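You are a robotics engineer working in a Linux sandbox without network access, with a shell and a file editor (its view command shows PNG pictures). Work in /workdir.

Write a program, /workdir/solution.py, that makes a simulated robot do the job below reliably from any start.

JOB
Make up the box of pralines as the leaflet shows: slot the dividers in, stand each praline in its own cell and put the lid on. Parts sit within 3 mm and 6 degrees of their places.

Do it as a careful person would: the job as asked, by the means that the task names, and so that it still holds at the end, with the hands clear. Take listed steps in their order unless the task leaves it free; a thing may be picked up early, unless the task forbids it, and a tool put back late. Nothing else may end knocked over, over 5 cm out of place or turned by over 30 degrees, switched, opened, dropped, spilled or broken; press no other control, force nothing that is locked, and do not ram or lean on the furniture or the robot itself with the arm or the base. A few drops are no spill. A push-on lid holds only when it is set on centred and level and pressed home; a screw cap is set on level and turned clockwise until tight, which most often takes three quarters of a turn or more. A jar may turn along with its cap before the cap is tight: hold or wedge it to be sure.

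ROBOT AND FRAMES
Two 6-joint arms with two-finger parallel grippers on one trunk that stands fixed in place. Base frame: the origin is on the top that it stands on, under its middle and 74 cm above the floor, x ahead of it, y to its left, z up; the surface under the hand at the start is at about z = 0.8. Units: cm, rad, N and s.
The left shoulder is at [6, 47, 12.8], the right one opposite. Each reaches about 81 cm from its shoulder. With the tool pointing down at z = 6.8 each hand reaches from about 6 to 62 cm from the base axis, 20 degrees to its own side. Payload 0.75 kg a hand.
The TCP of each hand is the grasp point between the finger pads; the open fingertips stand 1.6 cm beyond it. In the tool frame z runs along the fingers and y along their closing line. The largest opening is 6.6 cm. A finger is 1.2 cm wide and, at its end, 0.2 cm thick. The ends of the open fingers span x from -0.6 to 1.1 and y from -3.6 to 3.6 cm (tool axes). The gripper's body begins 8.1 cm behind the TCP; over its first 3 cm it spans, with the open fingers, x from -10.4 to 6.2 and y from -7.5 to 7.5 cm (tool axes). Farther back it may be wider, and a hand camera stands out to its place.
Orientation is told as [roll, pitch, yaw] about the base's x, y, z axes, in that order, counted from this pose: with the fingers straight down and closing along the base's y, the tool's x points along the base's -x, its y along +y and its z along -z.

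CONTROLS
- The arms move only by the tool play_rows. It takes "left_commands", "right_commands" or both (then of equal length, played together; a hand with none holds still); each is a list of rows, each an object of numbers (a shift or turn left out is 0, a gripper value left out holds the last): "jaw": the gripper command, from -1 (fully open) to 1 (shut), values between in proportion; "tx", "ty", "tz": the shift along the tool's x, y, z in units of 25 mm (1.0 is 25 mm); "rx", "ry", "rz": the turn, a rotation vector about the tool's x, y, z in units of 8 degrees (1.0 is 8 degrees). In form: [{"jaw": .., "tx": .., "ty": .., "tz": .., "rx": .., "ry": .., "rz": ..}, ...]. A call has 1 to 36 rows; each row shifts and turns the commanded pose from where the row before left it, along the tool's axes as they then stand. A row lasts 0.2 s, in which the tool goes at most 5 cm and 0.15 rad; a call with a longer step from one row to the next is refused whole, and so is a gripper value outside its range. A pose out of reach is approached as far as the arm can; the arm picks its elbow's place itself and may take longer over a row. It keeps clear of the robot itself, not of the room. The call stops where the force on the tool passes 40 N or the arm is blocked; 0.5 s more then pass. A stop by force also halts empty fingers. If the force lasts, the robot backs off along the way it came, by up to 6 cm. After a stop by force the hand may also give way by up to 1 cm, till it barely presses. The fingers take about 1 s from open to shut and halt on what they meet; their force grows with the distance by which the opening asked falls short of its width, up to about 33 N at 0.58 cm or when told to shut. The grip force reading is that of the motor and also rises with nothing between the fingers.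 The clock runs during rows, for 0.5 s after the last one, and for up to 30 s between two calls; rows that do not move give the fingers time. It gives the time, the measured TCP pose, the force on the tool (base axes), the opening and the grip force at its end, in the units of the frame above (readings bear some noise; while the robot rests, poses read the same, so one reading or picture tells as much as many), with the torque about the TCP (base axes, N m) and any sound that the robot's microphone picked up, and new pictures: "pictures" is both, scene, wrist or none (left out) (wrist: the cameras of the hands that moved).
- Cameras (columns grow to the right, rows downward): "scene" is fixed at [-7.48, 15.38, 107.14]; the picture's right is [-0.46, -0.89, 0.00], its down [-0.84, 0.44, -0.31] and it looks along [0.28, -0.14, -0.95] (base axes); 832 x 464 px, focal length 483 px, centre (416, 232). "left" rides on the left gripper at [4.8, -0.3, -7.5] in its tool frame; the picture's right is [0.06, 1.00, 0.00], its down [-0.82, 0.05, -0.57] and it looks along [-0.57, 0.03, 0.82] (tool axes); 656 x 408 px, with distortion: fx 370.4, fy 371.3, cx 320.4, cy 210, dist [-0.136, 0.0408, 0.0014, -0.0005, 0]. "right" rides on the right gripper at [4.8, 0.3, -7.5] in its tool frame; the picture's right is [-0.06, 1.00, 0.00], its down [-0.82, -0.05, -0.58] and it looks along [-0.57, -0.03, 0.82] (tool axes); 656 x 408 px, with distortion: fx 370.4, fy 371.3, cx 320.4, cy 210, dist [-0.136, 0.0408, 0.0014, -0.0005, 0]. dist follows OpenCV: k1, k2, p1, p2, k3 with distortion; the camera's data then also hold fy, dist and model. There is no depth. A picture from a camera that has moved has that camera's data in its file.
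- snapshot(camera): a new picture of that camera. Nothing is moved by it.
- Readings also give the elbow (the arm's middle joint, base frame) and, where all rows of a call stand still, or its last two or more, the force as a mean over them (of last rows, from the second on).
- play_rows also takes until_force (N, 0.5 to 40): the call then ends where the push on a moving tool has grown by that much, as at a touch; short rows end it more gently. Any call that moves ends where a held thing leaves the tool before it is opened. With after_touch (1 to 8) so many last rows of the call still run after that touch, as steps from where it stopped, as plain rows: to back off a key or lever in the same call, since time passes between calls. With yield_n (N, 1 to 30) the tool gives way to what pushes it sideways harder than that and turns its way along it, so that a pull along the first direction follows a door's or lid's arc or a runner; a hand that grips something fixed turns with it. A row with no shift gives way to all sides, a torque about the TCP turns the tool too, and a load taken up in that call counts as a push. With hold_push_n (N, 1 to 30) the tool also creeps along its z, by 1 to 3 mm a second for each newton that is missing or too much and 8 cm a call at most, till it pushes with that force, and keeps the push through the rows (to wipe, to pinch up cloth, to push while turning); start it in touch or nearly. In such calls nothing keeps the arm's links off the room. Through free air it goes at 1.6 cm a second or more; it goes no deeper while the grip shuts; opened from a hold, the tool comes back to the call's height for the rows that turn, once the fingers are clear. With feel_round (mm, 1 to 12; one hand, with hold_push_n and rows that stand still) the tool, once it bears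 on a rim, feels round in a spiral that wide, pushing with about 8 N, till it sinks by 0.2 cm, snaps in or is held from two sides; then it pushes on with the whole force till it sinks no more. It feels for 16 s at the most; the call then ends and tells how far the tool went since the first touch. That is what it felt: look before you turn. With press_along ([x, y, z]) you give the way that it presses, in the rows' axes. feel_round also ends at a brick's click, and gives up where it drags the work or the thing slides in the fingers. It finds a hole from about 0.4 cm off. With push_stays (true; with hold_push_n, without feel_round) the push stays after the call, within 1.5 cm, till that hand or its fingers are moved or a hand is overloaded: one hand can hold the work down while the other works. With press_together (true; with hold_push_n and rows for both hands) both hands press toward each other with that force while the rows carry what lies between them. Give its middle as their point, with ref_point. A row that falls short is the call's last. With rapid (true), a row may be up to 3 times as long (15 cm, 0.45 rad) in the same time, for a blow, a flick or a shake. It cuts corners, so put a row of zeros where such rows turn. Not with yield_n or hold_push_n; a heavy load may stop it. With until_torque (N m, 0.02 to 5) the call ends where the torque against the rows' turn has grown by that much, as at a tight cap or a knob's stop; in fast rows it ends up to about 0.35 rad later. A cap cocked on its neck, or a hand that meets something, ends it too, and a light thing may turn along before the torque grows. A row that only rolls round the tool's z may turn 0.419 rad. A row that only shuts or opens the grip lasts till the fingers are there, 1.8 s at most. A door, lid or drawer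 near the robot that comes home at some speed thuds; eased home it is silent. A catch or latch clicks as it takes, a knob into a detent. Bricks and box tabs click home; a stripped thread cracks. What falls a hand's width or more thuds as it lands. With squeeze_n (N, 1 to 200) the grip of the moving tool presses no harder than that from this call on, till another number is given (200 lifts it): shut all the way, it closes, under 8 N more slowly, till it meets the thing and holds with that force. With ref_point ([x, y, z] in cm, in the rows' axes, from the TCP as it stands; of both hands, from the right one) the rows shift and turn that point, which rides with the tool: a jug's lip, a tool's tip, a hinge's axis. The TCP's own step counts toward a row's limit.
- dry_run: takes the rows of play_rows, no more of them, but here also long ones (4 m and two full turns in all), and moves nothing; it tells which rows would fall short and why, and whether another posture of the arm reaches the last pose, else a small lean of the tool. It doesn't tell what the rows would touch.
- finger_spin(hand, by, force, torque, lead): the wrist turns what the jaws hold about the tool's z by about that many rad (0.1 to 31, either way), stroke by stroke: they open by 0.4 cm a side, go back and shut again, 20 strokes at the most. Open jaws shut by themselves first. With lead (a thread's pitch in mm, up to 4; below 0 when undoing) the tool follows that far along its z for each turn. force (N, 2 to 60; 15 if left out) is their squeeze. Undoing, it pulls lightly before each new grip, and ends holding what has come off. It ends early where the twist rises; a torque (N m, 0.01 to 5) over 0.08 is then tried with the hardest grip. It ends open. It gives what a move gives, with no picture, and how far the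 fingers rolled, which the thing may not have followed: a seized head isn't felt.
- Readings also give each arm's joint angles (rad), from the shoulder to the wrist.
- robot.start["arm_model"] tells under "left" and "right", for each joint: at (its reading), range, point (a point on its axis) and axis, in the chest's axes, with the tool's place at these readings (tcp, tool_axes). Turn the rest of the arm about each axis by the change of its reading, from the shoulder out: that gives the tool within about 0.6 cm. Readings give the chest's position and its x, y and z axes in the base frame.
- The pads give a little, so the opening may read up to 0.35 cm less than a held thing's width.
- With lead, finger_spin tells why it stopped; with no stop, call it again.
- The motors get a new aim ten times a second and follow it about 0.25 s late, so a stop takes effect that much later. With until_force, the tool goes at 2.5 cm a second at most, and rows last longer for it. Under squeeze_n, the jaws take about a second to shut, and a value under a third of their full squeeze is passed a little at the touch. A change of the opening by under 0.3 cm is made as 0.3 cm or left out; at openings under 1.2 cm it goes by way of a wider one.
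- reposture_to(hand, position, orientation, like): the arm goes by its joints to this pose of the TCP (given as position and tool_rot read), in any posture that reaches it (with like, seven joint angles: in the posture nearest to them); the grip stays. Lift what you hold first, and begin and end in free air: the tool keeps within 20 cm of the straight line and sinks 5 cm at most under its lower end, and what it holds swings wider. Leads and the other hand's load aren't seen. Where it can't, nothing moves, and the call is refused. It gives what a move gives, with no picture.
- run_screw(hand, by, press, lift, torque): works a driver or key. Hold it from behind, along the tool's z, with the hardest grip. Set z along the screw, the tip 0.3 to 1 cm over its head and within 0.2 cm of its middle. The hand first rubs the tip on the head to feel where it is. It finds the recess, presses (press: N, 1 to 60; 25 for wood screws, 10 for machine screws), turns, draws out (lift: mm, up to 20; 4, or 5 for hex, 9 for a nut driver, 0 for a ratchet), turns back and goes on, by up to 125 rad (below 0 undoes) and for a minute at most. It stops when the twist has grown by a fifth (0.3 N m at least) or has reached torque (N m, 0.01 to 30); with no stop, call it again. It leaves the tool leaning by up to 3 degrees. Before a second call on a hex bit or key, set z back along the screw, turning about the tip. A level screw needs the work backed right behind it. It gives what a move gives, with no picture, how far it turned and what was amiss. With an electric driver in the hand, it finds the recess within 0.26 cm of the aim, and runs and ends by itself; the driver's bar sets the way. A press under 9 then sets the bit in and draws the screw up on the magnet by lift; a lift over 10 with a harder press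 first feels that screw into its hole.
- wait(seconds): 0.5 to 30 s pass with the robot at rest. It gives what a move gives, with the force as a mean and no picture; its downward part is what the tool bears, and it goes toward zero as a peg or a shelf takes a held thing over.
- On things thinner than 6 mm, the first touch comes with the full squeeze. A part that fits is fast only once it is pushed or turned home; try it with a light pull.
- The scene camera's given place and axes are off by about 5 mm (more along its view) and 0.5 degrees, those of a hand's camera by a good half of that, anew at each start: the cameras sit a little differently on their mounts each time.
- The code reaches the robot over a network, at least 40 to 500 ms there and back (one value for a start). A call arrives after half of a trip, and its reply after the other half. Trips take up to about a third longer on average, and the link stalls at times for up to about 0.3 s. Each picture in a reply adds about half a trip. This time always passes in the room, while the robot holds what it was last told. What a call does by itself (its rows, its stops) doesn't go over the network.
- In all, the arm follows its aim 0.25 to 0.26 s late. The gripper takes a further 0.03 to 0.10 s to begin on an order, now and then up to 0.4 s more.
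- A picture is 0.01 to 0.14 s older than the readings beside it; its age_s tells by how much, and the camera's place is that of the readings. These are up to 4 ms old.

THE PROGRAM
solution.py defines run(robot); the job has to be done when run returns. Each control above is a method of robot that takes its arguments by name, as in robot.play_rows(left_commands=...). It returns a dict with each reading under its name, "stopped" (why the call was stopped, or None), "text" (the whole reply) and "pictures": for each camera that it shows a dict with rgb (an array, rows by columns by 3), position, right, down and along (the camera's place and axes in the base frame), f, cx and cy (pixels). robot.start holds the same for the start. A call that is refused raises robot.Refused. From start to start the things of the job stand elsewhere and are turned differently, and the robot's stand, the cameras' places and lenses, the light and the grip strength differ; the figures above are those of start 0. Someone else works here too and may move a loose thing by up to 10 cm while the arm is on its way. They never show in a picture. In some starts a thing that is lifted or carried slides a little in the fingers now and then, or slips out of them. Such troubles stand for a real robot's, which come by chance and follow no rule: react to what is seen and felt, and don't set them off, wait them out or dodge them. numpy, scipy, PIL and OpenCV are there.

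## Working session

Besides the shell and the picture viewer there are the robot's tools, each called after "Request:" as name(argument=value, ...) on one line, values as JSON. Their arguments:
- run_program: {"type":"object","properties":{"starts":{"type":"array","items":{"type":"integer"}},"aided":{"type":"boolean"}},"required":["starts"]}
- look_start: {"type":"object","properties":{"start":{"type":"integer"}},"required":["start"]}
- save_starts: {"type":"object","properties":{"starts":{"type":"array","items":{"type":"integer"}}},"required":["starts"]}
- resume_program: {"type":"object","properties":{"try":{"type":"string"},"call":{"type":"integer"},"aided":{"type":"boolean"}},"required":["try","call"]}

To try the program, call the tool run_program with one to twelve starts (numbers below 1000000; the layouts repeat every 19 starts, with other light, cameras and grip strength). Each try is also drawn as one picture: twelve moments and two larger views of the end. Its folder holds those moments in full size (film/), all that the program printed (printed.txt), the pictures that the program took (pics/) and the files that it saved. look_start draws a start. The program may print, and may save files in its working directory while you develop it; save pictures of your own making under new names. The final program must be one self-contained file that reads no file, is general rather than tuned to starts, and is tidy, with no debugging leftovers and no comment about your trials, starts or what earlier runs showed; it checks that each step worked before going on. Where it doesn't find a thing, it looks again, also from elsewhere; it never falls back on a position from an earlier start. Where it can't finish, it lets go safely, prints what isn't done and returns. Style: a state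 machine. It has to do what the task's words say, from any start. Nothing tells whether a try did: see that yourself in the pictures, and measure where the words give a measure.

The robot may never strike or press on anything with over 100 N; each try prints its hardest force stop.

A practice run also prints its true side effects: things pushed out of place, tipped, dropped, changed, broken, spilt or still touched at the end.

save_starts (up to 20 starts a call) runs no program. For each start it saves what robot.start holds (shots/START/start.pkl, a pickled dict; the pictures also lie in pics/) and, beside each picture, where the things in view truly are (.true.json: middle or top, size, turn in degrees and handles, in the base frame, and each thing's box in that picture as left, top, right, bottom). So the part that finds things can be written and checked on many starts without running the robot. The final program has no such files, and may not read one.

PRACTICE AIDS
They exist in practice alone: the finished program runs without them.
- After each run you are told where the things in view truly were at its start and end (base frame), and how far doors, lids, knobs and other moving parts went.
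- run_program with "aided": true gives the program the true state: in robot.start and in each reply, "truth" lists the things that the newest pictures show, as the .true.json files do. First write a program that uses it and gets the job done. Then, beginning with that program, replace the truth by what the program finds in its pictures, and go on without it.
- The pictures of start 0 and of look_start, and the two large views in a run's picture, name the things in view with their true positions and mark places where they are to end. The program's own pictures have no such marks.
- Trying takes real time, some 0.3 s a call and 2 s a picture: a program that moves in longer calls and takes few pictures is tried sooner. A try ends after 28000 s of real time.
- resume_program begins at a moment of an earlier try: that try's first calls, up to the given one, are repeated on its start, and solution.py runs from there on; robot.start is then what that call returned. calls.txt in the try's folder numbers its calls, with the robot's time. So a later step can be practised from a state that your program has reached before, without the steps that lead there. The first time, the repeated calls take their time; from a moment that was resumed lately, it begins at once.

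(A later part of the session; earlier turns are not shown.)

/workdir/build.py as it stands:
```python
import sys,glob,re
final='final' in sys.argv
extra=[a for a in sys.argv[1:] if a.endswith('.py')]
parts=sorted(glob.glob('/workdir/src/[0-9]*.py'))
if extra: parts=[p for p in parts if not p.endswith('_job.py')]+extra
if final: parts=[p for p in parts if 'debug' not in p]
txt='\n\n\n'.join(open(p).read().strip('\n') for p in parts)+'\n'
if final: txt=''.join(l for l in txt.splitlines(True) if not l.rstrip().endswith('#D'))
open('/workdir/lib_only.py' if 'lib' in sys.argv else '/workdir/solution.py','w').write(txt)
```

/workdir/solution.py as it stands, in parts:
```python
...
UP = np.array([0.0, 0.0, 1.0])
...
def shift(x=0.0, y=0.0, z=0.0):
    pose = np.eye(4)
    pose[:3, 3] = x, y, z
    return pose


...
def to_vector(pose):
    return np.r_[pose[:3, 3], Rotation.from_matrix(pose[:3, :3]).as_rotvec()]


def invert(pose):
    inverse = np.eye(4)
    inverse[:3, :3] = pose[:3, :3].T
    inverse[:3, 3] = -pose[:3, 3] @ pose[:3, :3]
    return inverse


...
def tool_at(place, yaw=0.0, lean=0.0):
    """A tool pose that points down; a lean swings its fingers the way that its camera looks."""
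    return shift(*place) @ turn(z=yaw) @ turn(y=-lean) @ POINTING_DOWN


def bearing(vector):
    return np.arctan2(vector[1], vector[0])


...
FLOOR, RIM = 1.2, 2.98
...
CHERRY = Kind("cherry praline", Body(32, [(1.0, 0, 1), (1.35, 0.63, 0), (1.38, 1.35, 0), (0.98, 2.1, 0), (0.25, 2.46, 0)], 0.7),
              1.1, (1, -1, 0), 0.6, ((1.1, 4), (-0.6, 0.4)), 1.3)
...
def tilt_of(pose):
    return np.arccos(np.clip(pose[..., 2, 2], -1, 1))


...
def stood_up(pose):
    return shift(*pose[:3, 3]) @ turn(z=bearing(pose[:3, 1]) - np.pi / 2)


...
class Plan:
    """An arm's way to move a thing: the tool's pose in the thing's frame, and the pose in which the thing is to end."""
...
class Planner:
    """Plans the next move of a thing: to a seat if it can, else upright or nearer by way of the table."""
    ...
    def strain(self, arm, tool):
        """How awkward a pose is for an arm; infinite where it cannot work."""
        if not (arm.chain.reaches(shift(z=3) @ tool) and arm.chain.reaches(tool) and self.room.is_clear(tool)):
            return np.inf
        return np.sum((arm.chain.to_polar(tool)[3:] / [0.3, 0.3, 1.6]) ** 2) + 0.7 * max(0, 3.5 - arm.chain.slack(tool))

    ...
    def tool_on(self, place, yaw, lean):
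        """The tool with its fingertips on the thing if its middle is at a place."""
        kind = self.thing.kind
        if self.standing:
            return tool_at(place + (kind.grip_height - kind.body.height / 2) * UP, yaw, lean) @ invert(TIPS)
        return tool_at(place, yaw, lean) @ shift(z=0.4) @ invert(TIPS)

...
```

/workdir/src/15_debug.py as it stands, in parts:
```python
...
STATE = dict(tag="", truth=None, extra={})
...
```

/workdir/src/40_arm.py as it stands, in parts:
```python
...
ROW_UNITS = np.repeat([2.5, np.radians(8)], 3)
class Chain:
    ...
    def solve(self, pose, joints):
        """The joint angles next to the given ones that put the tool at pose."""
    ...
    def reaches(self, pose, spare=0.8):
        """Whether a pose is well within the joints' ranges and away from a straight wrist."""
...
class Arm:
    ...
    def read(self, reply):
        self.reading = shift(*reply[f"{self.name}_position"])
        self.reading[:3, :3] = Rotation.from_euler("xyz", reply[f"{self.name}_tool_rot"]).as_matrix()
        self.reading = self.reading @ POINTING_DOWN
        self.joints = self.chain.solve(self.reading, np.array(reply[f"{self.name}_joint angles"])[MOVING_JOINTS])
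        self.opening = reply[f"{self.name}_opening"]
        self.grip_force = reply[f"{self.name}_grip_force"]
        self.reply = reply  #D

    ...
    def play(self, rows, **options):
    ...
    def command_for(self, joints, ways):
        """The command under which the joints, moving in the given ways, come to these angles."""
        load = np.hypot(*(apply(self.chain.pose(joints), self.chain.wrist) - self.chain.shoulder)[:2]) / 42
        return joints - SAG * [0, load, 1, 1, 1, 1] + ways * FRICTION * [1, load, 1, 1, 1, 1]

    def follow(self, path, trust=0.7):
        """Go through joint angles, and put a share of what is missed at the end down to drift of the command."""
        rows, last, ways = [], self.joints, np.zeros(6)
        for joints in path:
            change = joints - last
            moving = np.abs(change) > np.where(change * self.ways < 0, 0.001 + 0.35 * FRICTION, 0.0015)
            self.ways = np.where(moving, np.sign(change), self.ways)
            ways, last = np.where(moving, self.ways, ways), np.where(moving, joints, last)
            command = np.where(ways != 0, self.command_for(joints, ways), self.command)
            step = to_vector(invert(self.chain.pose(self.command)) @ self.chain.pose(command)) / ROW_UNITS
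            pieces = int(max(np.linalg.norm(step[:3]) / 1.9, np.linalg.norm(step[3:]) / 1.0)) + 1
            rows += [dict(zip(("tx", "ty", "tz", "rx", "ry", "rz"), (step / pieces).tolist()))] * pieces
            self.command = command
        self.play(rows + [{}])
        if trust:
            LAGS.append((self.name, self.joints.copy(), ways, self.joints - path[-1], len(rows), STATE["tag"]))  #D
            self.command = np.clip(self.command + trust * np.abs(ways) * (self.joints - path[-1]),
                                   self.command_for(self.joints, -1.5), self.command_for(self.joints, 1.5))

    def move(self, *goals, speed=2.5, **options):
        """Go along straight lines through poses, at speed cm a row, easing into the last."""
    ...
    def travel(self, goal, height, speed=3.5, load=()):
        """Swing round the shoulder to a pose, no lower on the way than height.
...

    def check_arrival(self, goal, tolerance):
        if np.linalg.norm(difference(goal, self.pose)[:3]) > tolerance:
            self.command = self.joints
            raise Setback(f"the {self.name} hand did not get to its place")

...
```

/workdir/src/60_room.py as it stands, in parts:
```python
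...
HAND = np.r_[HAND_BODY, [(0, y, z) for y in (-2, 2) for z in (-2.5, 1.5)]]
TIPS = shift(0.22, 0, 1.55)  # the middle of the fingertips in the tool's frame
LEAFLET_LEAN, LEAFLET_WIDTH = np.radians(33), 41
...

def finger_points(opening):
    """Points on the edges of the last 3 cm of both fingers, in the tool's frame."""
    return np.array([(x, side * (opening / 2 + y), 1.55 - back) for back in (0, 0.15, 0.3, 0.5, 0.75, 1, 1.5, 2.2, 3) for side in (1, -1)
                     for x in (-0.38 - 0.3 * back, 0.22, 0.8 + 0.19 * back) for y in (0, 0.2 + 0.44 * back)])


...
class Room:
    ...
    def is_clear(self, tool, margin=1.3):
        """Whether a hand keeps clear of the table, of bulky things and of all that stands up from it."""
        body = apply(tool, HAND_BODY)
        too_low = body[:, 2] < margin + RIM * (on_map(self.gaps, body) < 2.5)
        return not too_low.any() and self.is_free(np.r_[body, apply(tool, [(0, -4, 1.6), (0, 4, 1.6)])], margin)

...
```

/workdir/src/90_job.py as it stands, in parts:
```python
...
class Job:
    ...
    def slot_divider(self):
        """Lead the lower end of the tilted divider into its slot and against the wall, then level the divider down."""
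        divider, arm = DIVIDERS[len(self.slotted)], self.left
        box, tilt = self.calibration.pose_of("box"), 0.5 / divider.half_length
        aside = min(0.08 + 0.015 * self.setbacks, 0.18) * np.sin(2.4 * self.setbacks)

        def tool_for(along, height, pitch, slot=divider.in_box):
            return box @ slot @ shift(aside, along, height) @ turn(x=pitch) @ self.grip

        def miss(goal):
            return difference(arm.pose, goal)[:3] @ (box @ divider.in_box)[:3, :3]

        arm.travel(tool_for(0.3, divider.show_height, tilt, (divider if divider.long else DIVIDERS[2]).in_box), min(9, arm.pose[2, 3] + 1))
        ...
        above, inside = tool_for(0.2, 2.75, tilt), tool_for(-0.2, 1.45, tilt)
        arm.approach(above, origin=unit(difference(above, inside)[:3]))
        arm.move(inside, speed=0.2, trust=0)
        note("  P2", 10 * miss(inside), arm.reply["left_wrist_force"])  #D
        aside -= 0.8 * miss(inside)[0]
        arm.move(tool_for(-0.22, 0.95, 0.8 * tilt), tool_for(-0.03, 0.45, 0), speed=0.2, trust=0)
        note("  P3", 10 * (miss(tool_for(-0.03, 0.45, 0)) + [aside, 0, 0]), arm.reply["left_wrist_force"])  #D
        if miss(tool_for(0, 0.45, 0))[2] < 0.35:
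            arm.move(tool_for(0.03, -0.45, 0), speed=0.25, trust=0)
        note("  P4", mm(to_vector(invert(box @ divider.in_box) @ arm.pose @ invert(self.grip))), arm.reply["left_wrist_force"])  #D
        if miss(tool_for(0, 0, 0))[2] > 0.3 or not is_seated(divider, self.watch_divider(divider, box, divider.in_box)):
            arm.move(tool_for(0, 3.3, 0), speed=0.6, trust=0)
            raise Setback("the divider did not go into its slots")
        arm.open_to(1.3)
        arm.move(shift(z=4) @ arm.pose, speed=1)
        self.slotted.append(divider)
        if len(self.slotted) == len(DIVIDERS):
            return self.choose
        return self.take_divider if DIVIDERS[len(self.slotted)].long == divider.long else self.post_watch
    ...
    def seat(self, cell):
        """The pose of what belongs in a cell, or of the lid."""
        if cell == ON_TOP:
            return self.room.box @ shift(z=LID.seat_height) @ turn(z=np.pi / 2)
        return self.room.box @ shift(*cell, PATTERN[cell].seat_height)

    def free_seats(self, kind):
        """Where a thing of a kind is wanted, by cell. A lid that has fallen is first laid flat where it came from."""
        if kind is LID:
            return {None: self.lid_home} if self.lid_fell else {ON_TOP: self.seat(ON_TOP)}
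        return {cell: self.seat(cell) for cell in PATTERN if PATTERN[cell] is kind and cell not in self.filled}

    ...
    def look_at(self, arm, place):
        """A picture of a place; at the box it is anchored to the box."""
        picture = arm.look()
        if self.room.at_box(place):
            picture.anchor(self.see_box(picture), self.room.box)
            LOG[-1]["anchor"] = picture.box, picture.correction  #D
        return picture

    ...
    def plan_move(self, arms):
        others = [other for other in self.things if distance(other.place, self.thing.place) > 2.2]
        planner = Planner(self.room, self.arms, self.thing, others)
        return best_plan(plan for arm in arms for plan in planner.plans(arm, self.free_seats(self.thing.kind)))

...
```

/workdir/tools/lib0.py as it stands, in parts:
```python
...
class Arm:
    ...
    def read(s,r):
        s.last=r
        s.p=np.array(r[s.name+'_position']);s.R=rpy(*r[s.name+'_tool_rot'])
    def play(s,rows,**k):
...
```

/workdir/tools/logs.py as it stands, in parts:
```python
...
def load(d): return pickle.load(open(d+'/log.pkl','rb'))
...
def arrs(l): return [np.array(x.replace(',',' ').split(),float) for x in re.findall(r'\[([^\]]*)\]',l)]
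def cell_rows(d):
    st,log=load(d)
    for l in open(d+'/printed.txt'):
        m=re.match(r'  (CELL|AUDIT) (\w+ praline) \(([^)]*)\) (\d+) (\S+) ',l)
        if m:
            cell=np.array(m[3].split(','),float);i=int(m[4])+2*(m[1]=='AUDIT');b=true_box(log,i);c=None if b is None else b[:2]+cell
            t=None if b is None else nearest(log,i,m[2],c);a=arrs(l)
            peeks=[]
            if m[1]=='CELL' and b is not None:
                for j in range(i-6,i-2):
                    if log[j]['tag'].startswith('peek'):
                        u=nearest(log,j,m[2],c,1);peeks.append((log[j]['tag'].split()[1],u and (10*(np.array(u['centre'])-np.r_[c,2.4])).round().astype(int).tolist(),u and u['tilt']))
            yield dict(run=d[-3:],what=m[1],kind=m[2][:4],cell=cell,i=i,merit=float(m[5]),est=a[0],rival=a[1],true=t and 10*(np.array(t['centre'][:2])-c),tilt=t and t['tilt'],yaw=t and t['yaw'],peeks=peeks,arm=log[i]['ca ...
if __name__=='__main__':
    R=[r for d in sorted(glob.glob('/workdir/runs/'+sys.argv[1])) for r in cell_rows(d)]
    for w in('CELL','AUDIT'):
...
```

```bash
cd /workdir && cat > tools/tr.py <<'E'
exec(open('/workdir/tools/logs.py').read().split("if __name__")[0])
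d='/workdir/runs/'+sys.argv[1];st,log=load(d);a,b=map(int,sys.argv[3:5]);on=False
for l in open(d+'/printed.txt'):
    m=re.match(r'  (confirm|before|held) (\d+)',l)
    if m: i=int(m[2]);on=a<=i<=b
    if on and not re.match('  (locate|AUDIT|expected)|STATE',l):
        extra=''
        if m:
            c=log[i]['data'];T=[t for t in log[i]['truth'] or [] if sys.argv[2] in t['name']];T.sort(key=lambda t:np.linalg.norm(np.array(t['centre'])-c['position']))
            extra=f" TRUE {T[0]['centre']} {T[0]['tilt']}" if T else ''
        print(re.sub(r'array|\s+(?=\s)','',l.rstrip())[:190]+extra)
E
python tools/tr.py 020_start106 cherry 120 162; echo; python tools/tr.py 020_start113 cherry 130 200 | grep -v approach
```

```text
 confirm 120 [('ch', 2.7, ([ 47.55, -20.59, 1.26]), 122)] TRUE [47.0, -21.4, 1.4] 124
 plan right 48.21 None [ 44. -42. 1.48] open 4.77 [68.47] [([ 3.56, -26.76, 7.58]), ([-10.16, 25.02, 22.1 ])]
 before 123 2.01 [ 0. 0.74 0.05 0. -0. 0. ] TRUE [47.0, -21.4, 1.4] 124
 approach 3 [ 0.58 0.05 -2.09 -0.11 0.14 -0.1 ]
 grip 2.66 1.6
 held 124 1.82 2.66 [-0.1 -0.1 0.27 0. 0. 0. ] TRUE [42.9, -42.5, 5.1] 70
 approach 1 [-1.15 -0.52 0.97 -0.18 0. -0.07]
 down 0.1 [ 0.15 0.92 -0.78] [-1.4, -1.0, 3.2]
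 confirm 127 [('ch', 2.6, ([ 42.81, -42.65, 1.37]), 123)] TRUE [41.7, -43.2, 1.4] 124
 plan right 46.49 None [ 44. -42. 1.48] open 4.83 [61.27] [([ 22.1 , -28.41, 37.88]), ([-10.16, 25.02, 22.1 ])]
 before 130 2.08 [-0.63 0.25 -0.18 0. -0. 0. ] TRUE [41.7, -43.2, 1.4] 124
 approach 1 [-0.45 -0.04 -1.77 -0.04 0.24 0.04]
 grip 2.83 2.5
 held 131 1.94 2.83 [-0.24 -0.05 -0.86 -0. -0. 0. ] TRUE [43.0, -42.5, 4.5] 63
 approach 1 [ 0.1 0.62 -0.45 -0.11 -0.14 0.29]
 down 0.1 [-0.66 -0.29 0.61] [3.7, 0.3, 3.6]
 confirm 134 [('ch', 1.9, ([ 44.27, -41. , 1.42]), 0)] TRUE [43.0, -41.6, 1.5] 52
 plan right 5.44 None [14. -4.5 1.23] open 4.77 [0.] [([ 0. , 0. , -1.48]), ([ 0. , 0. , 10.61])]
 before 137 2.43 [-0.02 0.16 -0.15 0. -0. 0. ] TRUE [43.0, -41.6, 1.5] 52
 approach 1 [-0.52 -0.57 -0.38 0.14 0.04 -0.15]
 grip 2.81 2.8
 held 138 1.6 2.81 [-0.05 -0.49 -0.26 -0. -0. 0. ] TRUE [13.8, -4.8, 4.3] 59
 approach 2 [-0.55 0.3 1.27 0.03 -0.25 0.27]
 down 0.1 [0.37 0.8 0.85] [0.9, 3.7, 5.8]
 confirm 141 [('ch', 2.4, ([13.99, -4.29, 1.42]), 0)] TRUE [14.0, -4.7, 1.5] 52
 plan left 0.0 (4.0, 6.0) [34.75 16.46 2.43] open 4.77 [0.] [([ 0. , -0. , 3.23]), ([ 0. , -0. , 3.1])]
 before 144 2.69 [-0.34 -0.48 0.08 -0. -0. -0. ] TRUE [14.0, -4.7, 1.5] 52
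 approach 1 [ 0. -0.22 0.55 -0.26 -0.09 0.26]
 grip 2.87 2.8
 held 145 1.08 2.87 [-0.03 -0.13 -1.56 -0. 0. 0. ] TRUE [35.0, 15.7, 5.5] 52
 approach 4 [ 0.19 -0.29 -1.5 -0.04 -0.3 -0.08]
 down 0.55 [1.2 0.09 0.85] [2.5, -1.7, 4.4]
 CELL cherry praline (4.0, 6.0) 150 2.72 [ 0.65 -0.65 7.05 0. 0. 0. ] [ 1.96 2.72 50.28]
Setback: a cherry praline does not stand in its cell
 confirm 151 [('ch', 2.0, ([34.74, 16.46, 2.86]), 0), ('la', 1.1, ([22.6 , 12.88, 4.05]), 0)] TRUE [35.1, 15.8, 2.7] 52
 CELL cherry praline (0.0, -6.0) 156 3.66 [-1.51 -0.01 4.64 0. 0. 0. ] [ 3.66 3.29 35.02]
 confirm 157 [('la', 0.7, ([30.65, 19.6 , 2.31]), 0), ('ch', 2.7, ([34.81, 16.39, 3.15]), 50), ('li', 3.1, ([36.54, 10.92, 3.72]), 0)] TRUE [35.1, 15.8, 2.7] 52
 plan left 25.19 None [ 8. 16.5 1.41] open 4.83 [12.16] [([ 5.81, 6.87, -40.24]), ([-20.28, -29.75, -34.28])]
 before 160 3.04 [ 0.76 0.52 0.17 -0. -0. -0. ] TRUE [35.1, 15.8, 2.7] 52
 approach 1 [-0.35 -0.66 -1.25 -0.03 0.36 -0. ]
 grip 4.55 2.6
Setback: the fingers missed the cherry praline
 confirm 161 [('la', 2.9, ([30.73, 19.9 , 2.64]), 85), ('ch', 2.9, ([34.85, 16.38, 3.17]), 50), ('li', 3.0, ([36.81, 10.96, 4.03]), 0)] TRUE [35.1, 15.8, 2.7] 52
 plan left 26.53 None [ 8. 16.5 1.41] open 4.83 [12.13] [([ 5.81, 6.87, -40.21]), ([-20.28, -29.75, -34.28])]

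 confirm 132 [('ch', 2.9, ([16.74, -4.43, 1.01]), 178)] TRUE [17.0, -4.4, 1.3] 180
 plan left 81.33 None [12.5 9. 1.31] open 4.77 [114.75] [([ 32.48, 15.53, -64.44]), ([ -4.58, -26.61, -9.78])]
 before 135 2.96 [-1.21 -0.19 0.04 0.01 -0.02 0. ] TRUE [17.0, -4.4, 1.3] 180
 grip 2.64 2.4
 held 136 2.59 2.64 [-0.01 0.38 -0.27 0.02 -0. 0. ] TRUE [12.6, 8.7, 4.2] 117
 down 0.1 [0.49 0.12 0.66] [-0.7, 0.0, 5.1]
 confirm 139 [('ch', 3.0, ([12.61, 8.62, 1.31]), 120)] TRUE [12.7, 8.5, 1.3] 123
 plan left 46.4 None [12.5 9. 1.5] open 4.83 [58.8] [([-1.71, 35.96, 2.72]), ([ -4.58, -26.61, -9.78])]
 before 142 2.54 [ 0.36 -0.27 -0.23 0.02 -0. 0. ] TRUE [12.7, 8.5, 1.3] 123
 grip 2.73 3.5
 held 143 2.33 2.73 [-0.14 -0.13 -1.07 0.01 0. 0.01] TRUE [12.6, 8.6, 4.4] 59
 down 0.1 [-0.03 0.73 -1.85] [1.3, -1.1, 4.1]
 confirm 146 [('ch', 2.5, ([12.51, 9.01, 1.59]), 0)] TRUE [12.6, 8.7, 1.5] 52
 plan left 0.0 (4.0, 6.0) [35.31 15.66 2.43] open 4.77 [0.] [([ 0. , 0. , -0.55]), ([0. , 0. , 1.13])]
 before 149 2.08 [ 0.27 0.2 -0.04 -0. 0. -0. ] TRUE [12.6, 8.7, 1.5] 52
 grip 2.61 4.0
 held 150 0.83 2.61 [-0.09 -0.03 -0.27 -0. 0. -0. ] TRUE [35.4, 15.7, 5.7] 52
 down 0.1 [ 0.31 -0.95 0.64] [2.5, -1.3, 6.4]
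 CELL cherry praline (4.0, 6.0) 155 2.71 [ 0.53 -0.69 7.69 0. 0. 0. ] [ 2.17 2.71 50.28]
Setback: a cherry praline does not stand in its cell
 confirm 156 [('ch', 2.4, ([35.42, 15.58, 2.86]), 45), ('la', 1.7, ([23.62, 8.92, 2.28]), 0)] TRUE [31.0, 16.0, 2.5] 0
 CELL cherry praline (0.0, 6.0) 161 3.21 [0.3 0.75 4.44 0. 0. 0. ] [3.21 3.24 0.59]
 CELL cherry praline (-4.0, -6.0) 164 3.58 [-1.57 -0.07 3.79 0. 0. 0. ] [3.58 3.59 0.48]
 confirm 165 [('ch', 2.3, ([35.26, 15.7 , 3.17]), 0), ('la', 2.8, ([32.04, 19.2 , 2.83]), 85), ('li', 2.1, ([36.75, 9.99, 4.18]), 0)] TRUE [31.0, 16.0, 2.5] 0
 CELL cherry praline (4.0, 6.0) 170 2.78 [ 0.53 -0.69 7.69 0. 0. 0. ] [ 2.1 2.78 50.47]
Setback: a cherry praline does not stand in its cell
 confirm 171 [('ch', 2.4, ([35.4 , 15.59, 2.88]), 45), ('la', 1.2, ([22.7 , 8.93, 1.09]), 0)] TRUE [31.0, 16.0, 2.5] 0
 CELL cherry praline (-4.0, -6.0) 176 3.53 [-1.56 -0.06 3.72 0. 0. 0. ] [3.53 3.44 0.45]
 confirm 177 [('ch', 2.7, ([35.36, 15.59, 3.21]), 50), ('la', 3.0, ([31.44, 19.1 , 2.79]), 85), ('la', 0.9, ([39.43, 17.67, 2.55]), 8)] TRUE [31.0, 16.0, 2.5] 0
 plan left 28.52 None [12.5 9. 1.32] open 4.77 [5.28] [([-0.04, 18. , 0.14]), ([ -4.62, -26.6 , -9.85])]
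 before 180 2.97 [ 0.34 -0.47 0.06 0. 0. 0. ] TRUE [35.1, 15.8, 2.7] 52
 grip 2.44 1.9
 held 181 0.74 2.49 [-0.04 -1. -2.66 -0. 0. 0. ] TRUE [12.3, 8.1, 4.0] 6
 down 0.1 [-0.4 -0.17 0.36] [1.0, 0.5, 4.4]
 confirm 184 [('la', 1.8, ([23.63, 9.98, 2.36]), 0)] TRUE [31.0, 16.0, 2.5] 0
 CELL cherry praline (-4.0, -6.0) 189 3.56 [-1.53 -0.15 3.53 0. 0. 0. ] [3.56 3.51 0.93]
 confirm 190 [('ch', 3.3, ([12.4 , 8.69, 1.13]), 0)] TRUE [12.4, 8.6, 1.3] 0
 plan left 0.01 (4.0, 6.0) [35.31 15.66 2.43] open 4.77 [0.] [([-0. , -0. , 3.85]), ([-0. , -0. , 1.13])]
 before 193 3.08 [ 0.02 -0.41 -0.1 -0. 0. 0. ] TRUE [12.4, 8.6, 1.3] 0
 grip 2.58 3.1
 held 194 1.05 2.58 [-0. 0.01 0.38 -0. 0. 0. ] TRUE [35.1, 15.5, 5.6] 1
 down 0.15 [-0.28 0.22 -0.01] [1.4, -1.9, 4.9]
 CELL cherry praline (4.0, 6.0) 199 3.32 [ 0.89 -0.15 3.94 0. 0. 0. ] [3.32 3.32 0.12]
 confirm 200 [('ch', 3.7, ([ 47.23, -25.33, 1.25]), 0)] TRUE [47.2, -25.0, 1.3] 0
 plan right 0.59 (0.0, -6.0) [31.14 3.71 2.43] open 4.77 [0.] [([ 0.31, -8.99, 1.98]), ([ -3. , -8.49, -19.45])]
```

```bash
cd /workdir && cat > tools/divlog.py <<'E'
exec(open('/workdir/tools/logs.py').read().split("if __name__")[0])
for d in sorted(glob.glob('/workdir/runs/'+sys.argv[1])):
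    k=-1;n=0;tot=[]
    for blk in open(d+'/printed.txt').read().split('STATE '):
        if blk.startswith('take_divider'): k+=1;n=0;tot.append(0)
        if blk.startswith('slot_divider'):
            L=blk.split('\n');g=lambda s:[l for l in L if l.startswith('  '+s)];bad='Setback' in blk;tot[-1]+=1
            if len(sys.argv)>2 and (bad or sys.argv[2]=='all' or n):
                w=g('watch');print(d[-3:],k,n,'BAD' if bad else 'ok ','as',round(10*min(.08+.015*n,.18)*np.sin(2.4*n),1),'slip',arrs(w[0])[0],'app',*[(l.split()[1],arrs(l)[0][[0,1,2,5]].round(1).tolist()) for l in g('approach')],*[f"{s}{arrs(l)[0]}{arrs(l)[1][2]:.0f}" for s in('P2','P3','P4') for l in g(s)],*[f"W{l.split()[1]}{arrs(l)[1][[1,2,3]]}" for l in w[1:]])
            n+=1
    print(d[-3:],tot)
E
python tools/divlog.py '020*'; python tools/divlog.py 020_start101 bad | cut -c1-200;  python tools/divlog.py 020_start100 bad | cut -c1-200; grep -B8 -A12 "left the tool" runs/020_start96/printed.txt | grep -v locate| cut -c1-170
```

```text
100 [3, 1, 5, 1, 1]
101 [2, 23, 1, 1, 4]
105 [1, 1, 1, 1, 2]
106 [1, 1, 1, 1, 2]
109 [1, 1, 1, 1, 1]
113 [1, 1, 1, 1, 1]
t96 [1, 1, 2, 1, 1]
t97 [1, 1, 1, 2, 2]
t98 [1, 2, 1, 1, 1]
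t99 [1, 2, 1, 2, 1]
101 0 0 BAD as 0.0 slip [0.4 0.2 0.3] app ('5', [0.1, 1.3, 0.7, -0.0]) P2[ 1.2 -0.4  4.2]7 P3[-0.8 -2.4  5.2]-0 P4[-0.5 -2.9  9.6 -0.5 -0.5 -0.3]-0
101 0 1 ok  as 0.6 slip [-1.4 -0.6 -5.7] app ('4', [0.3, 0.2, -0.2, 0.1]) P2[0.5 0.8 2.2]5 P3[-0.3  0.1 -1.7]-2 P4[ 0.2 -1.1 -0.1 -0.5  0.1 -0.2]11 W1.0[-1.   0.  -0.1]
101 1 0 BAD as 0.0 slip [0.1 0.3 0.5] app ('2', [0.2, 0.7, -1.1, -0.0]) P2[ 1.7 -1.8  3.7]3 P3[-0.8 -2.7  5.2]4 P4[-0.5 -3.3  9.6 -0.6 -0.5 -0.2]4
101 1 1 BAD as 0.6 slip [-1.8 -1.  -4.7] app ('4', [-0.7, 0.4, -0.5, -0.0]) P2[ 1.2 -0.7  1.1]4 P3[ 1.9 -2.7  7.2]4 P4[ 2.1 -3.3 11.6 -0.8 -0.4 -0.4]4
101 1 2 BAD as -1.1 slip [1.9 0.8 4.8] app ('2', [-0.1, -0.5, 0.4, -0.0]) P2[ 0.6 -1.1  5. ]4 P3[-2.3 -2.3  5.6]3 P4[-2.1 -2.9  9.9 -0.7 -0.2 -0.4]3
101 1 3 BAD as 1.0 slip [-1.4 -1.  -4.6] app ('2', [-0.8, 0.8, 0.4, 0.1]) P2[0.9 0.6 1.4]7 P3[ 1.9 -1.7  7.8]7 P4[ 1.9 -2.3 12.1 -0.8  0.2 -0.2]7
101 1 4 BAD as -0.2 slip [0.8 0.7 4. ] app ('1', [0.3, 0.3, 1.5, -0.0]) P2[0.8 0.8 1.9]2 P3[ 0.7 -1.2  7.2]5 P4[ 0.9 -1.6 11.6 -0.5 -0.2 -0.2]5
101 1 5 BAD as -0.8 slip [1.2 1.1 3.9] app ('4', [0.3, -0.2, -0.4, 0.2]) P2[0.7 0.4 1.3]3 P3[-0.9 -0.8 -0.6]-2 P4[-0.1 -1.5  2.4 -0.4  0.1 -0.2]-0 W0.96[-0.7  2.8 -0.7]
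101 1 6 BAD as 1.6 slip [ 0.8  0.4 -0.2] app ('3', [0.2, -0.3, -1.3, -0.2]) P2[-0.3  0.9  2.1]3 P3[ 1.4 -0.9  9.1]6 P4[ 1.6 -1.4 13.5 -0.4 -0.3 -0.3]6
101 1 7 BAD as -1.6 slip [0.9 0.6 3. ] app ('1', [-0.6, 0.2, 0.4, -0.0]) P2[ 0.9 -0.9  3.8]8 P3[-2.5 -3.8  5.1]1 P4[-2.2 -4.5  9.4 -0.9 -0.4 -0.4]1
101 1 8 BAD as 0.6 slip [-0.5 -0.6 -5.5] app ('2', [0.4, -0.2, 0.8, 0.0]) P2[0.6 1.2 2.3]5 P3[ 0.4 -0.2 -1.4]-2 P4[ 0.5 -0.3  2.  -0.3 -0.1  0.1]3 W0.95[-0.9  1.8 -1.6]
101 1 9 BAD as 0.7 slip [-0.6 -0.6 -1.2] app ('1', [0.7, -0.5, -0.3, -0.1]) P2[2.  1.1 3.2]7 P3[ 2.4 -1.1  8.9]8 P4[ 2.8 -1.5 13.4 -0.3 -0.5 -0.7]8
101 1 10 BAD as -1.6 slip [0.5 0.5 2.8] app ('1', [-0.5, -0.5, -1.0, 0.0]) P2[1.3 0.2 0.3]4 P3[-1.2 -0.3 -1.6]-2 P4[-1.3 -1.2  1.7 -0.6 -0.2  0.1]2 W0.95[-0.5  1.2 -1.9]
101 1 11 BAD as 1.7 slip [ 0.3  0.2 -0.8] app ('2', [0.3, 0.5, -0.1, 0.2]) P2[0.1 0.2 1.9]2 P3[ 1.9 -1.8  8.6]9 P4[ 2.1 -2.3 13.  -0.3 -0.3 -0.4]9
101 1 12 BAD as -0.9 slip [0.8 0.6 3.1] app ('1', [0.3, -0.4, -0.0, 0.2]) P2[0.1 1.1 0.4]3 P3[ 0.2 -0.6 -1.4]-2 P4[ 0.2 -0.9  2.7 -0.3  0.  -0.1]2 W0.98[-1.1  2.9 -2.2]
101 1 13 BAD as -0.4 slip [ 0.2 -0.3 -1.6] app ('2', [0.8, 0.3, -1.5, -0.1]) P2[1.2 0.8 0.1]7 P3[-1.1 -0.2 -1.6]-2 P4[-0.8 -0.3  2.1 -0.6 -0.2  0. ]1 W0.97[-0.4  1.4 -2. ]
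101 1 14 BAD as 1.5 slip [-0.1 -0.3 -0.9] app ('1', [-0.7, -0.5, -1.2, -0.1]) P2[-0.6  0.1  4.8]10 P3[ 1.1 -0.5  0.2]2 P4[ 1.4 -1.1  2.4 -0.6 -0.2 -0.1]13 W0.96[-0.9  2.6 -2. ]
101 1 15 BAD as -1.8 slip [ 0.2 -0.6 -1.1] app ('1', [-0.5, 0.3, 0.5, 0.1]) P2[ 0.3 -2.5  4.8]4 P3[-2.6 -3.4  5.7]3 P4[-2.5 -4.1 10.  -0.8 -0.1 -0.2]3
101 1 16 BAD as 1.2 slip [-1.8 -1.5 -5. ] app ('4', [-0.0, -0.7, -0.3, -0.0]) P2[-0.6  0.2  0. ]0 P3[ 0.3 -0.9 -0.5]-2 P4[ 0.3 -1.   0.4 -0.4  0.1 -0. ]-1 W0.91[-0.1  0.9 -0.9]
101 1 17 BAD as 0.1 slip [ 0.8 -0.2  0.2] app ('5', [0.4, 1.4, -0.1, 0.0]) P2[ 0.8 -0.8  4.4]4 P3[-0.4 -2.8  5.2]3 P4[-0.1 -3.5  9.5 -0.8 -0.5 -0.4]3
101 1 18 BAD as -1.3 slip [-0.4 -1.6 -4.9] app ('4', [-0.2, -0.2, -0.5, 0.1]) P2[ 0.7  0.1 -0. ]2 P3[-1.1 -0.4 -0.4]-1 P4[-0.8 -1.   1.2 -0.6 -0.2  0. ]1 W0.88[-0.2  1.8 -1.5]
101 1 19 BAD as 1.8 slip [-0.5  0.1 -0.3] app ('1', [0.1, -0.6, -1.2, 0.0]) P2[0.3 0.8 1.7]3 P3[ 1.7 -1.1  5.6]4 P4[ 1.8 -1.6 10.  -0.5 -0.2 -0.3]4
101 1 20 BAD as -1.4 slip [1.  1.4 4.7] app ('3', [-0.1, -0.5, -0.8, -0.0]) P2[ 1.3 -2.8  4.2]5 P3[-2.8 -3.4  5.2]2 P4[-2.5 -4.2  9.4 -1.  -0.3 -0.5]2
101 1 21 BAD as 0.2 slip [-1.  -0.6 -4.7] app ('5', [0.4, -0.0, 0.4, -0.2]) P2[ 0.2 -0.1 -0. ]-0 P3[ 0.1 -0.8 -1.7]-3 P4[ 0.2 -1.9  1.1 -0.6 -0.1  0.1]1 W0.89[-0.6  1.  -1. ]
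101 1 22 ok  as 1.0 slip [ 0.2 -0.5  0.2] app ('2', [0.0, 0.1, -0.7, 0.0]) P2[0.4 0.2 1.5]2 P3[-0.  -0.1 -1.3]-2 P4[ 0.7 -1.1 -1.3 -0.5 -0.1  0.2]9 W0.9[-0.2 -0.2 -0.1]
101 4 0 BAD as 0.0 slip [ 0.5 -0.9  0.8] app ('2', [-0.2, -0.5, -1.2, -0.2]) P2[ 1.2  0.8 -1.5]4 P3[-0.3 -1.4 -2.4]-3 P4[-0.8 -1.6  1.  -0.1  0.2  0.2]0 W0.83[ 0.5  2.4 -0.3]
101 4 1 BAD as 0.6 slip [ 0.  -0.2 -0.1] app ('5', [-0.3, 0.4, -0.5, -0.1]) P2[-1.4  0.5  3.7]8 P3[-0.5 -1.7  7.4]6 P4[-0.8 -2.  11.9  0.1  0.7  0.6]6
101 4 2 BAD as -1.1 slip [0.7 0.6 3.6] app ('3', [-0.2, 0.0, -0.7, 0.0]) P2[-2.7  3.   4.4]7 P3[-3.8  1.  11.1]8 P4[-4.5  0.6 15.6 -0.3  1.6  0.3]8
101 4 3 ok  as 1.0 slip [0.7 0.7 0.1] app ('2', [0.4, -0.3, -1.2, 0.4]) P2[-1.1  0.6  0.8]5 P3[ 0.9 -1.5 -1.5]-3 P4[ 1.  -0.3 -1.8 -0.3  0.2  0.2]8 W0.78[-0.   0.3 -0. ]
101 [2, 23, 1, 1, 4]
100 0 0 BAD as 0.0 slip [-0.3 -1.4 -3.2] app ('3', [-0.2, 0.8, -1.5, -0.0]) P2[0.5 0.9 2.8]4 P3[-0.9  0.5 -0.7]-0 P4[-0.7  0.2  2.5 -0.2  0.1  0.1]2 W0.98[ 0.1  0.7 -1.5]
100 0 1 BAD as 0.6 slip [-0.6 -2.1 -0.4] app ('2', [-0.5, 0.8, -0.6, -0.2]) P2[ 2.3 -1.5  5.6]4 P3[-0.4 -2.3  6.3]2 P4[-0.2 -3.  10.7 -0.7 -0.4 -0.1]2
100 0 2 ok  as -1.1 slip [-1.6 -0.6 -6.5] app ('3', [-0.0, 0.7, -0.0, 0.2]) P2[ 0.   1.7 -4.2]2 P3[-0.8  0.1 -3.1]-2 P4[-0.4  0.1 -0.  -0.3 -0.1  0.1]4 W0.98[ 0.7  0.1 -0.1]
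100 2 0 BAD as 0.0 slip [ 2.3  0.4 -0.4] app ('2', [0.6, 0.3, 0.7, 0.1]) P2[-1.3  1.8  3.9]6 P3[-0.9 -0.7  8.9]4 P4[-1.1 -1.1 13.5 -0.3  0.8  0.2]4
100 2 1 BAD as 0.6 slip [ 0.6 -0.3  4.1] app ('5', [-0.8, 0.6, -1.3, -0.1]) P2[-2.2  1.5  6.7]8 P3[0.5 1.1 4.2]-1 P4[ 0.3  0.8  8.7 -0.1  0.4 -0.1]-1
100 2 2 BAD as -1.1 slip [-0.1 -0.1 -3.1] app ('3', [0.9, -0.6, -1.9, -0.1]) P2[-1.4  2.3  4.5]9 P3[-2.  -0.3 13.3]4 P4[-2.5 -0.7 17.9 -0.1  1.2  0.1]4
100 2 3 BAD as 1.0 slip [ 0.2  3.5 -0.2] app ('3', [-0.5, -0.7, 1.2, -0.0]) P2[-0.9  2.6 -0.6]2 P3[0.8 0.7 0.2]-3 P4[-0.4  0.4  3.  -0.4  0.8  0.1]9
100 2 4 ok  as -0.2 slip [-0.5 -2.  -0.2] app ('2', [-0.6, -0.6, -1.6, -0.4]) P2[-0.2  1.7  0.6]4 P3[-0.2  0.9 -0.1]-3 P4[-0.7  0.4  3.  -0.   0.   0. ]-2 W0.91[ 0.4  1.3 -0.5]
100 [3, 1, 5, 1, 1]
STATE inspect 175 374.6
  confirm 54 [('da', 10.4, array([35.75, -2.14,  1.5 ]), 0)]
  expected [35.8  -1.79  1.13]
  plan right 0.07 (4.0, -6.0) [24.4  -6.47  2.33] open 4.79 [0.05] [array([ 0.  ,  0.  , 11.94]), array([  0.  ,   0.  , -21.46])]
STATE take 183 396.7
  before 57 10.38 [ 0.31  0.47 -0.05 -0.02  0.03 -0.  ]
  approach 3 [ 0.43 -0.55 -1.41 -0.05  0.2   0.09]
  grip 2.75 1.4
Setback: the right arm was stopped: stopped in row 5 (right hand): the held thing left the tool; the commanded pose is now the measured one
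STATE take 191 416.5
  before 58 -0.09 [ 1.92 -3.03 -0.11  0.01 -0.    0.  ]
Setback: the dark praline has moved
STATE inspect 194 420.1
  confirm 59 [('da', 10.4, array([35.96, -2.76,  1.48]), 0)]
  expected [35.75 -2.14  1.5 ]
  plan right 0.06 (4.0, -6.0) [24.4  -6.47  2.33] open 4.79 [0.05] [array([0.  , 0.  , 5.63]), array([  0.  ,  -0.  , -21.46])]
STATE take 201 436.1
  before 62 9.95 [ 0.39  0.39 -0.04 -0.02  0.03 -0.  ]
  approach 2 [ 0.28  0.72 -0.07  0.13 -0.03 -0.16]
  grip 2.73 3.2
STATE put 208 453.9
```

```bash
cd /workdir && cat > tools/ed.py <<'E'
def sub(f,a,b,n=1):
    p='/workdir/src/'+f;s=open(p).read();assert s.count(a)==n,(f,a,s.count(a));open(p,'w').write(s.replace(a,b))
E
python - <<'E'
exec(open('/workdir/tools/ed.py').read())
sub('60_room.py','''def finger_points(opening):
    """Points on the edges of the last 3 cm of both fingers, in the tool's frame."""
    return np.array([(x, side * (opening / 2 + y), 1.55 - back) for back in (0, 0.15, 0.3, 0.5, 0.75, 1, 1.5, 2.2, 3) for side in (1, -1)
                     for x in (-0.38 - 0.3 * back, 0.22, 0.8 + 0.19 * back) for y in (0, 0.2 + 0.44 * back)])
''','''def finger_points(opening):
    """Points that the ends of both fingers pass as they close on a praline, in the tool's frame."""
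    return np.concatenate([(FINGER_END + [0, half, 0]) * [1, side, 1] for half in np.arange(opening / 2, 0.7, -0.17) for side in (1, -1)])
''')
sub('60_room.py','''TIPS = shift(''','''FINGER_END = np.array([(x, y, 1.55 - back) for back in (0, 0.15, 0.3, 0.5, 0.75, 1, 1.5, 2.2, 3)
                       for x in (-0.38 - 0.3 * back, 0.22, 0.8 + 0.19 * back) for y in (0, 0.2 + 0.44 * back)])
TIPS = shift(''')
sub('40_arm.py','''        self.grip_force = reply[f"{self.name}_grip_force"]
''','''        self.push = reply[f"{self.name}_wrist_force"][2]
        self.grip_force = reply[f"{self.name}_grip_force"]  #D
''')
sub('40_arm.py','''            command = np.where(ways != 0, self.command_for(joints, ways), self.command)
            step = to_vector(invert(self.chain.pose(self.command)) @ self.chain.pose(command)) / ROW_UNITS
            pieces = int(max(np.linalg.norm(step[:3]) / 1.9, np.linalg.norm(step[3:]) / 1.0)) + 1
            rows += [dict(zip(("tx", "ty", "tz", "rx", "ry", "rz"), (step / pieces).tolist()))] * pieces
            self.command = command
''','''            rows += self.rows_to(np.where(ways != 0, self.command_for(joints, ways), self.command))
''')
sub('40_arm.py','''    def follow(self, path''','''    def rows_to(self, command):
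        """Take up a new command, and give the rows that lead to it from the last one."""
        step = to_vector(invert(self.chain.pose(self.command)) @ self.chain.pose(command)) / ROW_UNITS
        pieces = int(max(np.linalg.norm(step[:3]) / 1.9, np.linalg.norm(step[3:]))) + 1
        self.command = command
        return [dict(zip(("tx", "ty", "tz", "rx", "ry", "rz"), (step / pieces).tolist()))] * pieces

    def follow(self, path''')
sub('40_arm.py','''    def check_arrival(''','''    def bear_down(self, force):
        """Lower the command bit by bit until the tool pushes down with a force."""
        for _ in range(4):
            if self.push < force:
                self.play(self.rows_to(self.chain.solve(shift(z=-0.25) @ self.chain.pose(self.command), self.command)) + [{}])

    def check_arrival(''')
sub('90_job.py','''            arm.move(tool_for(0.03, -0.45, 0), speed=0.25, trust=0)
''','''            arm.move(tool_for(0.03, -0.45, 0), speed=0.25, trust=0)
            arm.bear_down(14 if miss(tool_for(0, 0, 0))[2] > 0.1 else 9)
''')
sub('90_job.py','min(0.08 + 0.015 * self.setbacks, 0.18)','min(0.07 + 0.01 * self.setbacks, 0.13)')
E
mkdir -p exp && cat > exp/cherry.py <<'E'
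PEEK = False
class Exp(Job):
    count = 0
    def choose(self):
        if not self.free_seats(CHERRY):
            STATE["tag"] = "box views"
            for arm in self.arms: self.study(self.room.box[:3, 3] + RIM * UP, 12, arm)
            return None
        self.thing = max((t for t in self.things if t.kind is CHERRY), key=lambda t: t.merit, default=None)
        return self.inspect if self.thing else None
    def extra_views(self, arm, place):
        outward = bearing(place - arm.chain.shoulder); n = 0
        for twist, lean, back in ((0, -0.35, 7), (0.0, 0.6, 6), (1.3, 0.6, 6), (-1.3, 0.6, 6), (0, -0.2, 7)):
            pose = tool_at(place, outward + twist, lean) @ shift(1.0, 0, -back)
            if arm.chain.reaches(pose) and self.room.is_clear(pose) and n < 3:
                arm.travel(pose, 8.5); self.look_at(arm, place); n += 1
    def study(self, place, back=7, arm=None):
        self.count += 1; STATE["extra"] = dict(group=self.count, place=np.array(place))
        pictures = Job.study(self, place, back, arm)
        if back == 7: self.extra_views(pictures[0].arm, place)
        STATE["extra"] = {}
        return pictures
    def inspect(self):
        state = Job.inspect(self)
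        if state == self.take and tilt_of(self.thing.pose) < 1.2:
            self.thing.pose = stood_up(self.thing.pose); arm = self.plan.arm
            self.plan = self.plan_move([arm]) or self.plan_move(self.arms); arm = self.plan.arm
            if self.plan.cell and len(self.filled) % 2 == 0 and getattr(self, "tilted", -1) != len(self.filled):
                pl = Planner(self.room, self.arms, self.thing, []); outward = bearing(self.thing.place - arm.chain.shoulder)
                for twist in (0, 0.6, -0.6, 1.2, -1.2, 1.6, -1.6):
                    a, b = (pl.tool_on(self.thing.place, outward + twist, lean) for lean in (-0.4, 0.52))
                    if np.isfinite(pl.strain(arm, a) + pl.strain(arm, b)):
                        grip = invert(self.thing.pose) @ a; goal = b @ invert(grip); goal[:3, 3] = self.thing.place + 0.25 * UP
                        self.plan = Plan(0, arm, grip, 4.5, goal); self.tilted = len(self.filled); break
        return state
    def release(self):
        cell = self.plan.cell; state = Job.release(self)
        if cell:
            STATE["tag"] = "cell views"
            self.study(self.seat(cell)[:3, 3], 7, self.plan.arm)
            other = self.left if self.plan.arm is self.right else self.right
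            self.study(self.seat(cell)[:3, 3], 7, other)
            self.unchecked = []
        return state
Job0 = Job
_run = run
def run(robot):
    global Job
    class Maker:
        study, inspect, release = Job0.study, Job0.inspect, Job0.release
        def __new__(cls, robot): return Exp(robot)
    Job = Maker
    _run(robot)
E
python build.py && cat exp/cherry.py >> solution.py && python -c "import ast;ast.parse(open('/workdir/solution.py').read())"
```

```text
(no output)
```

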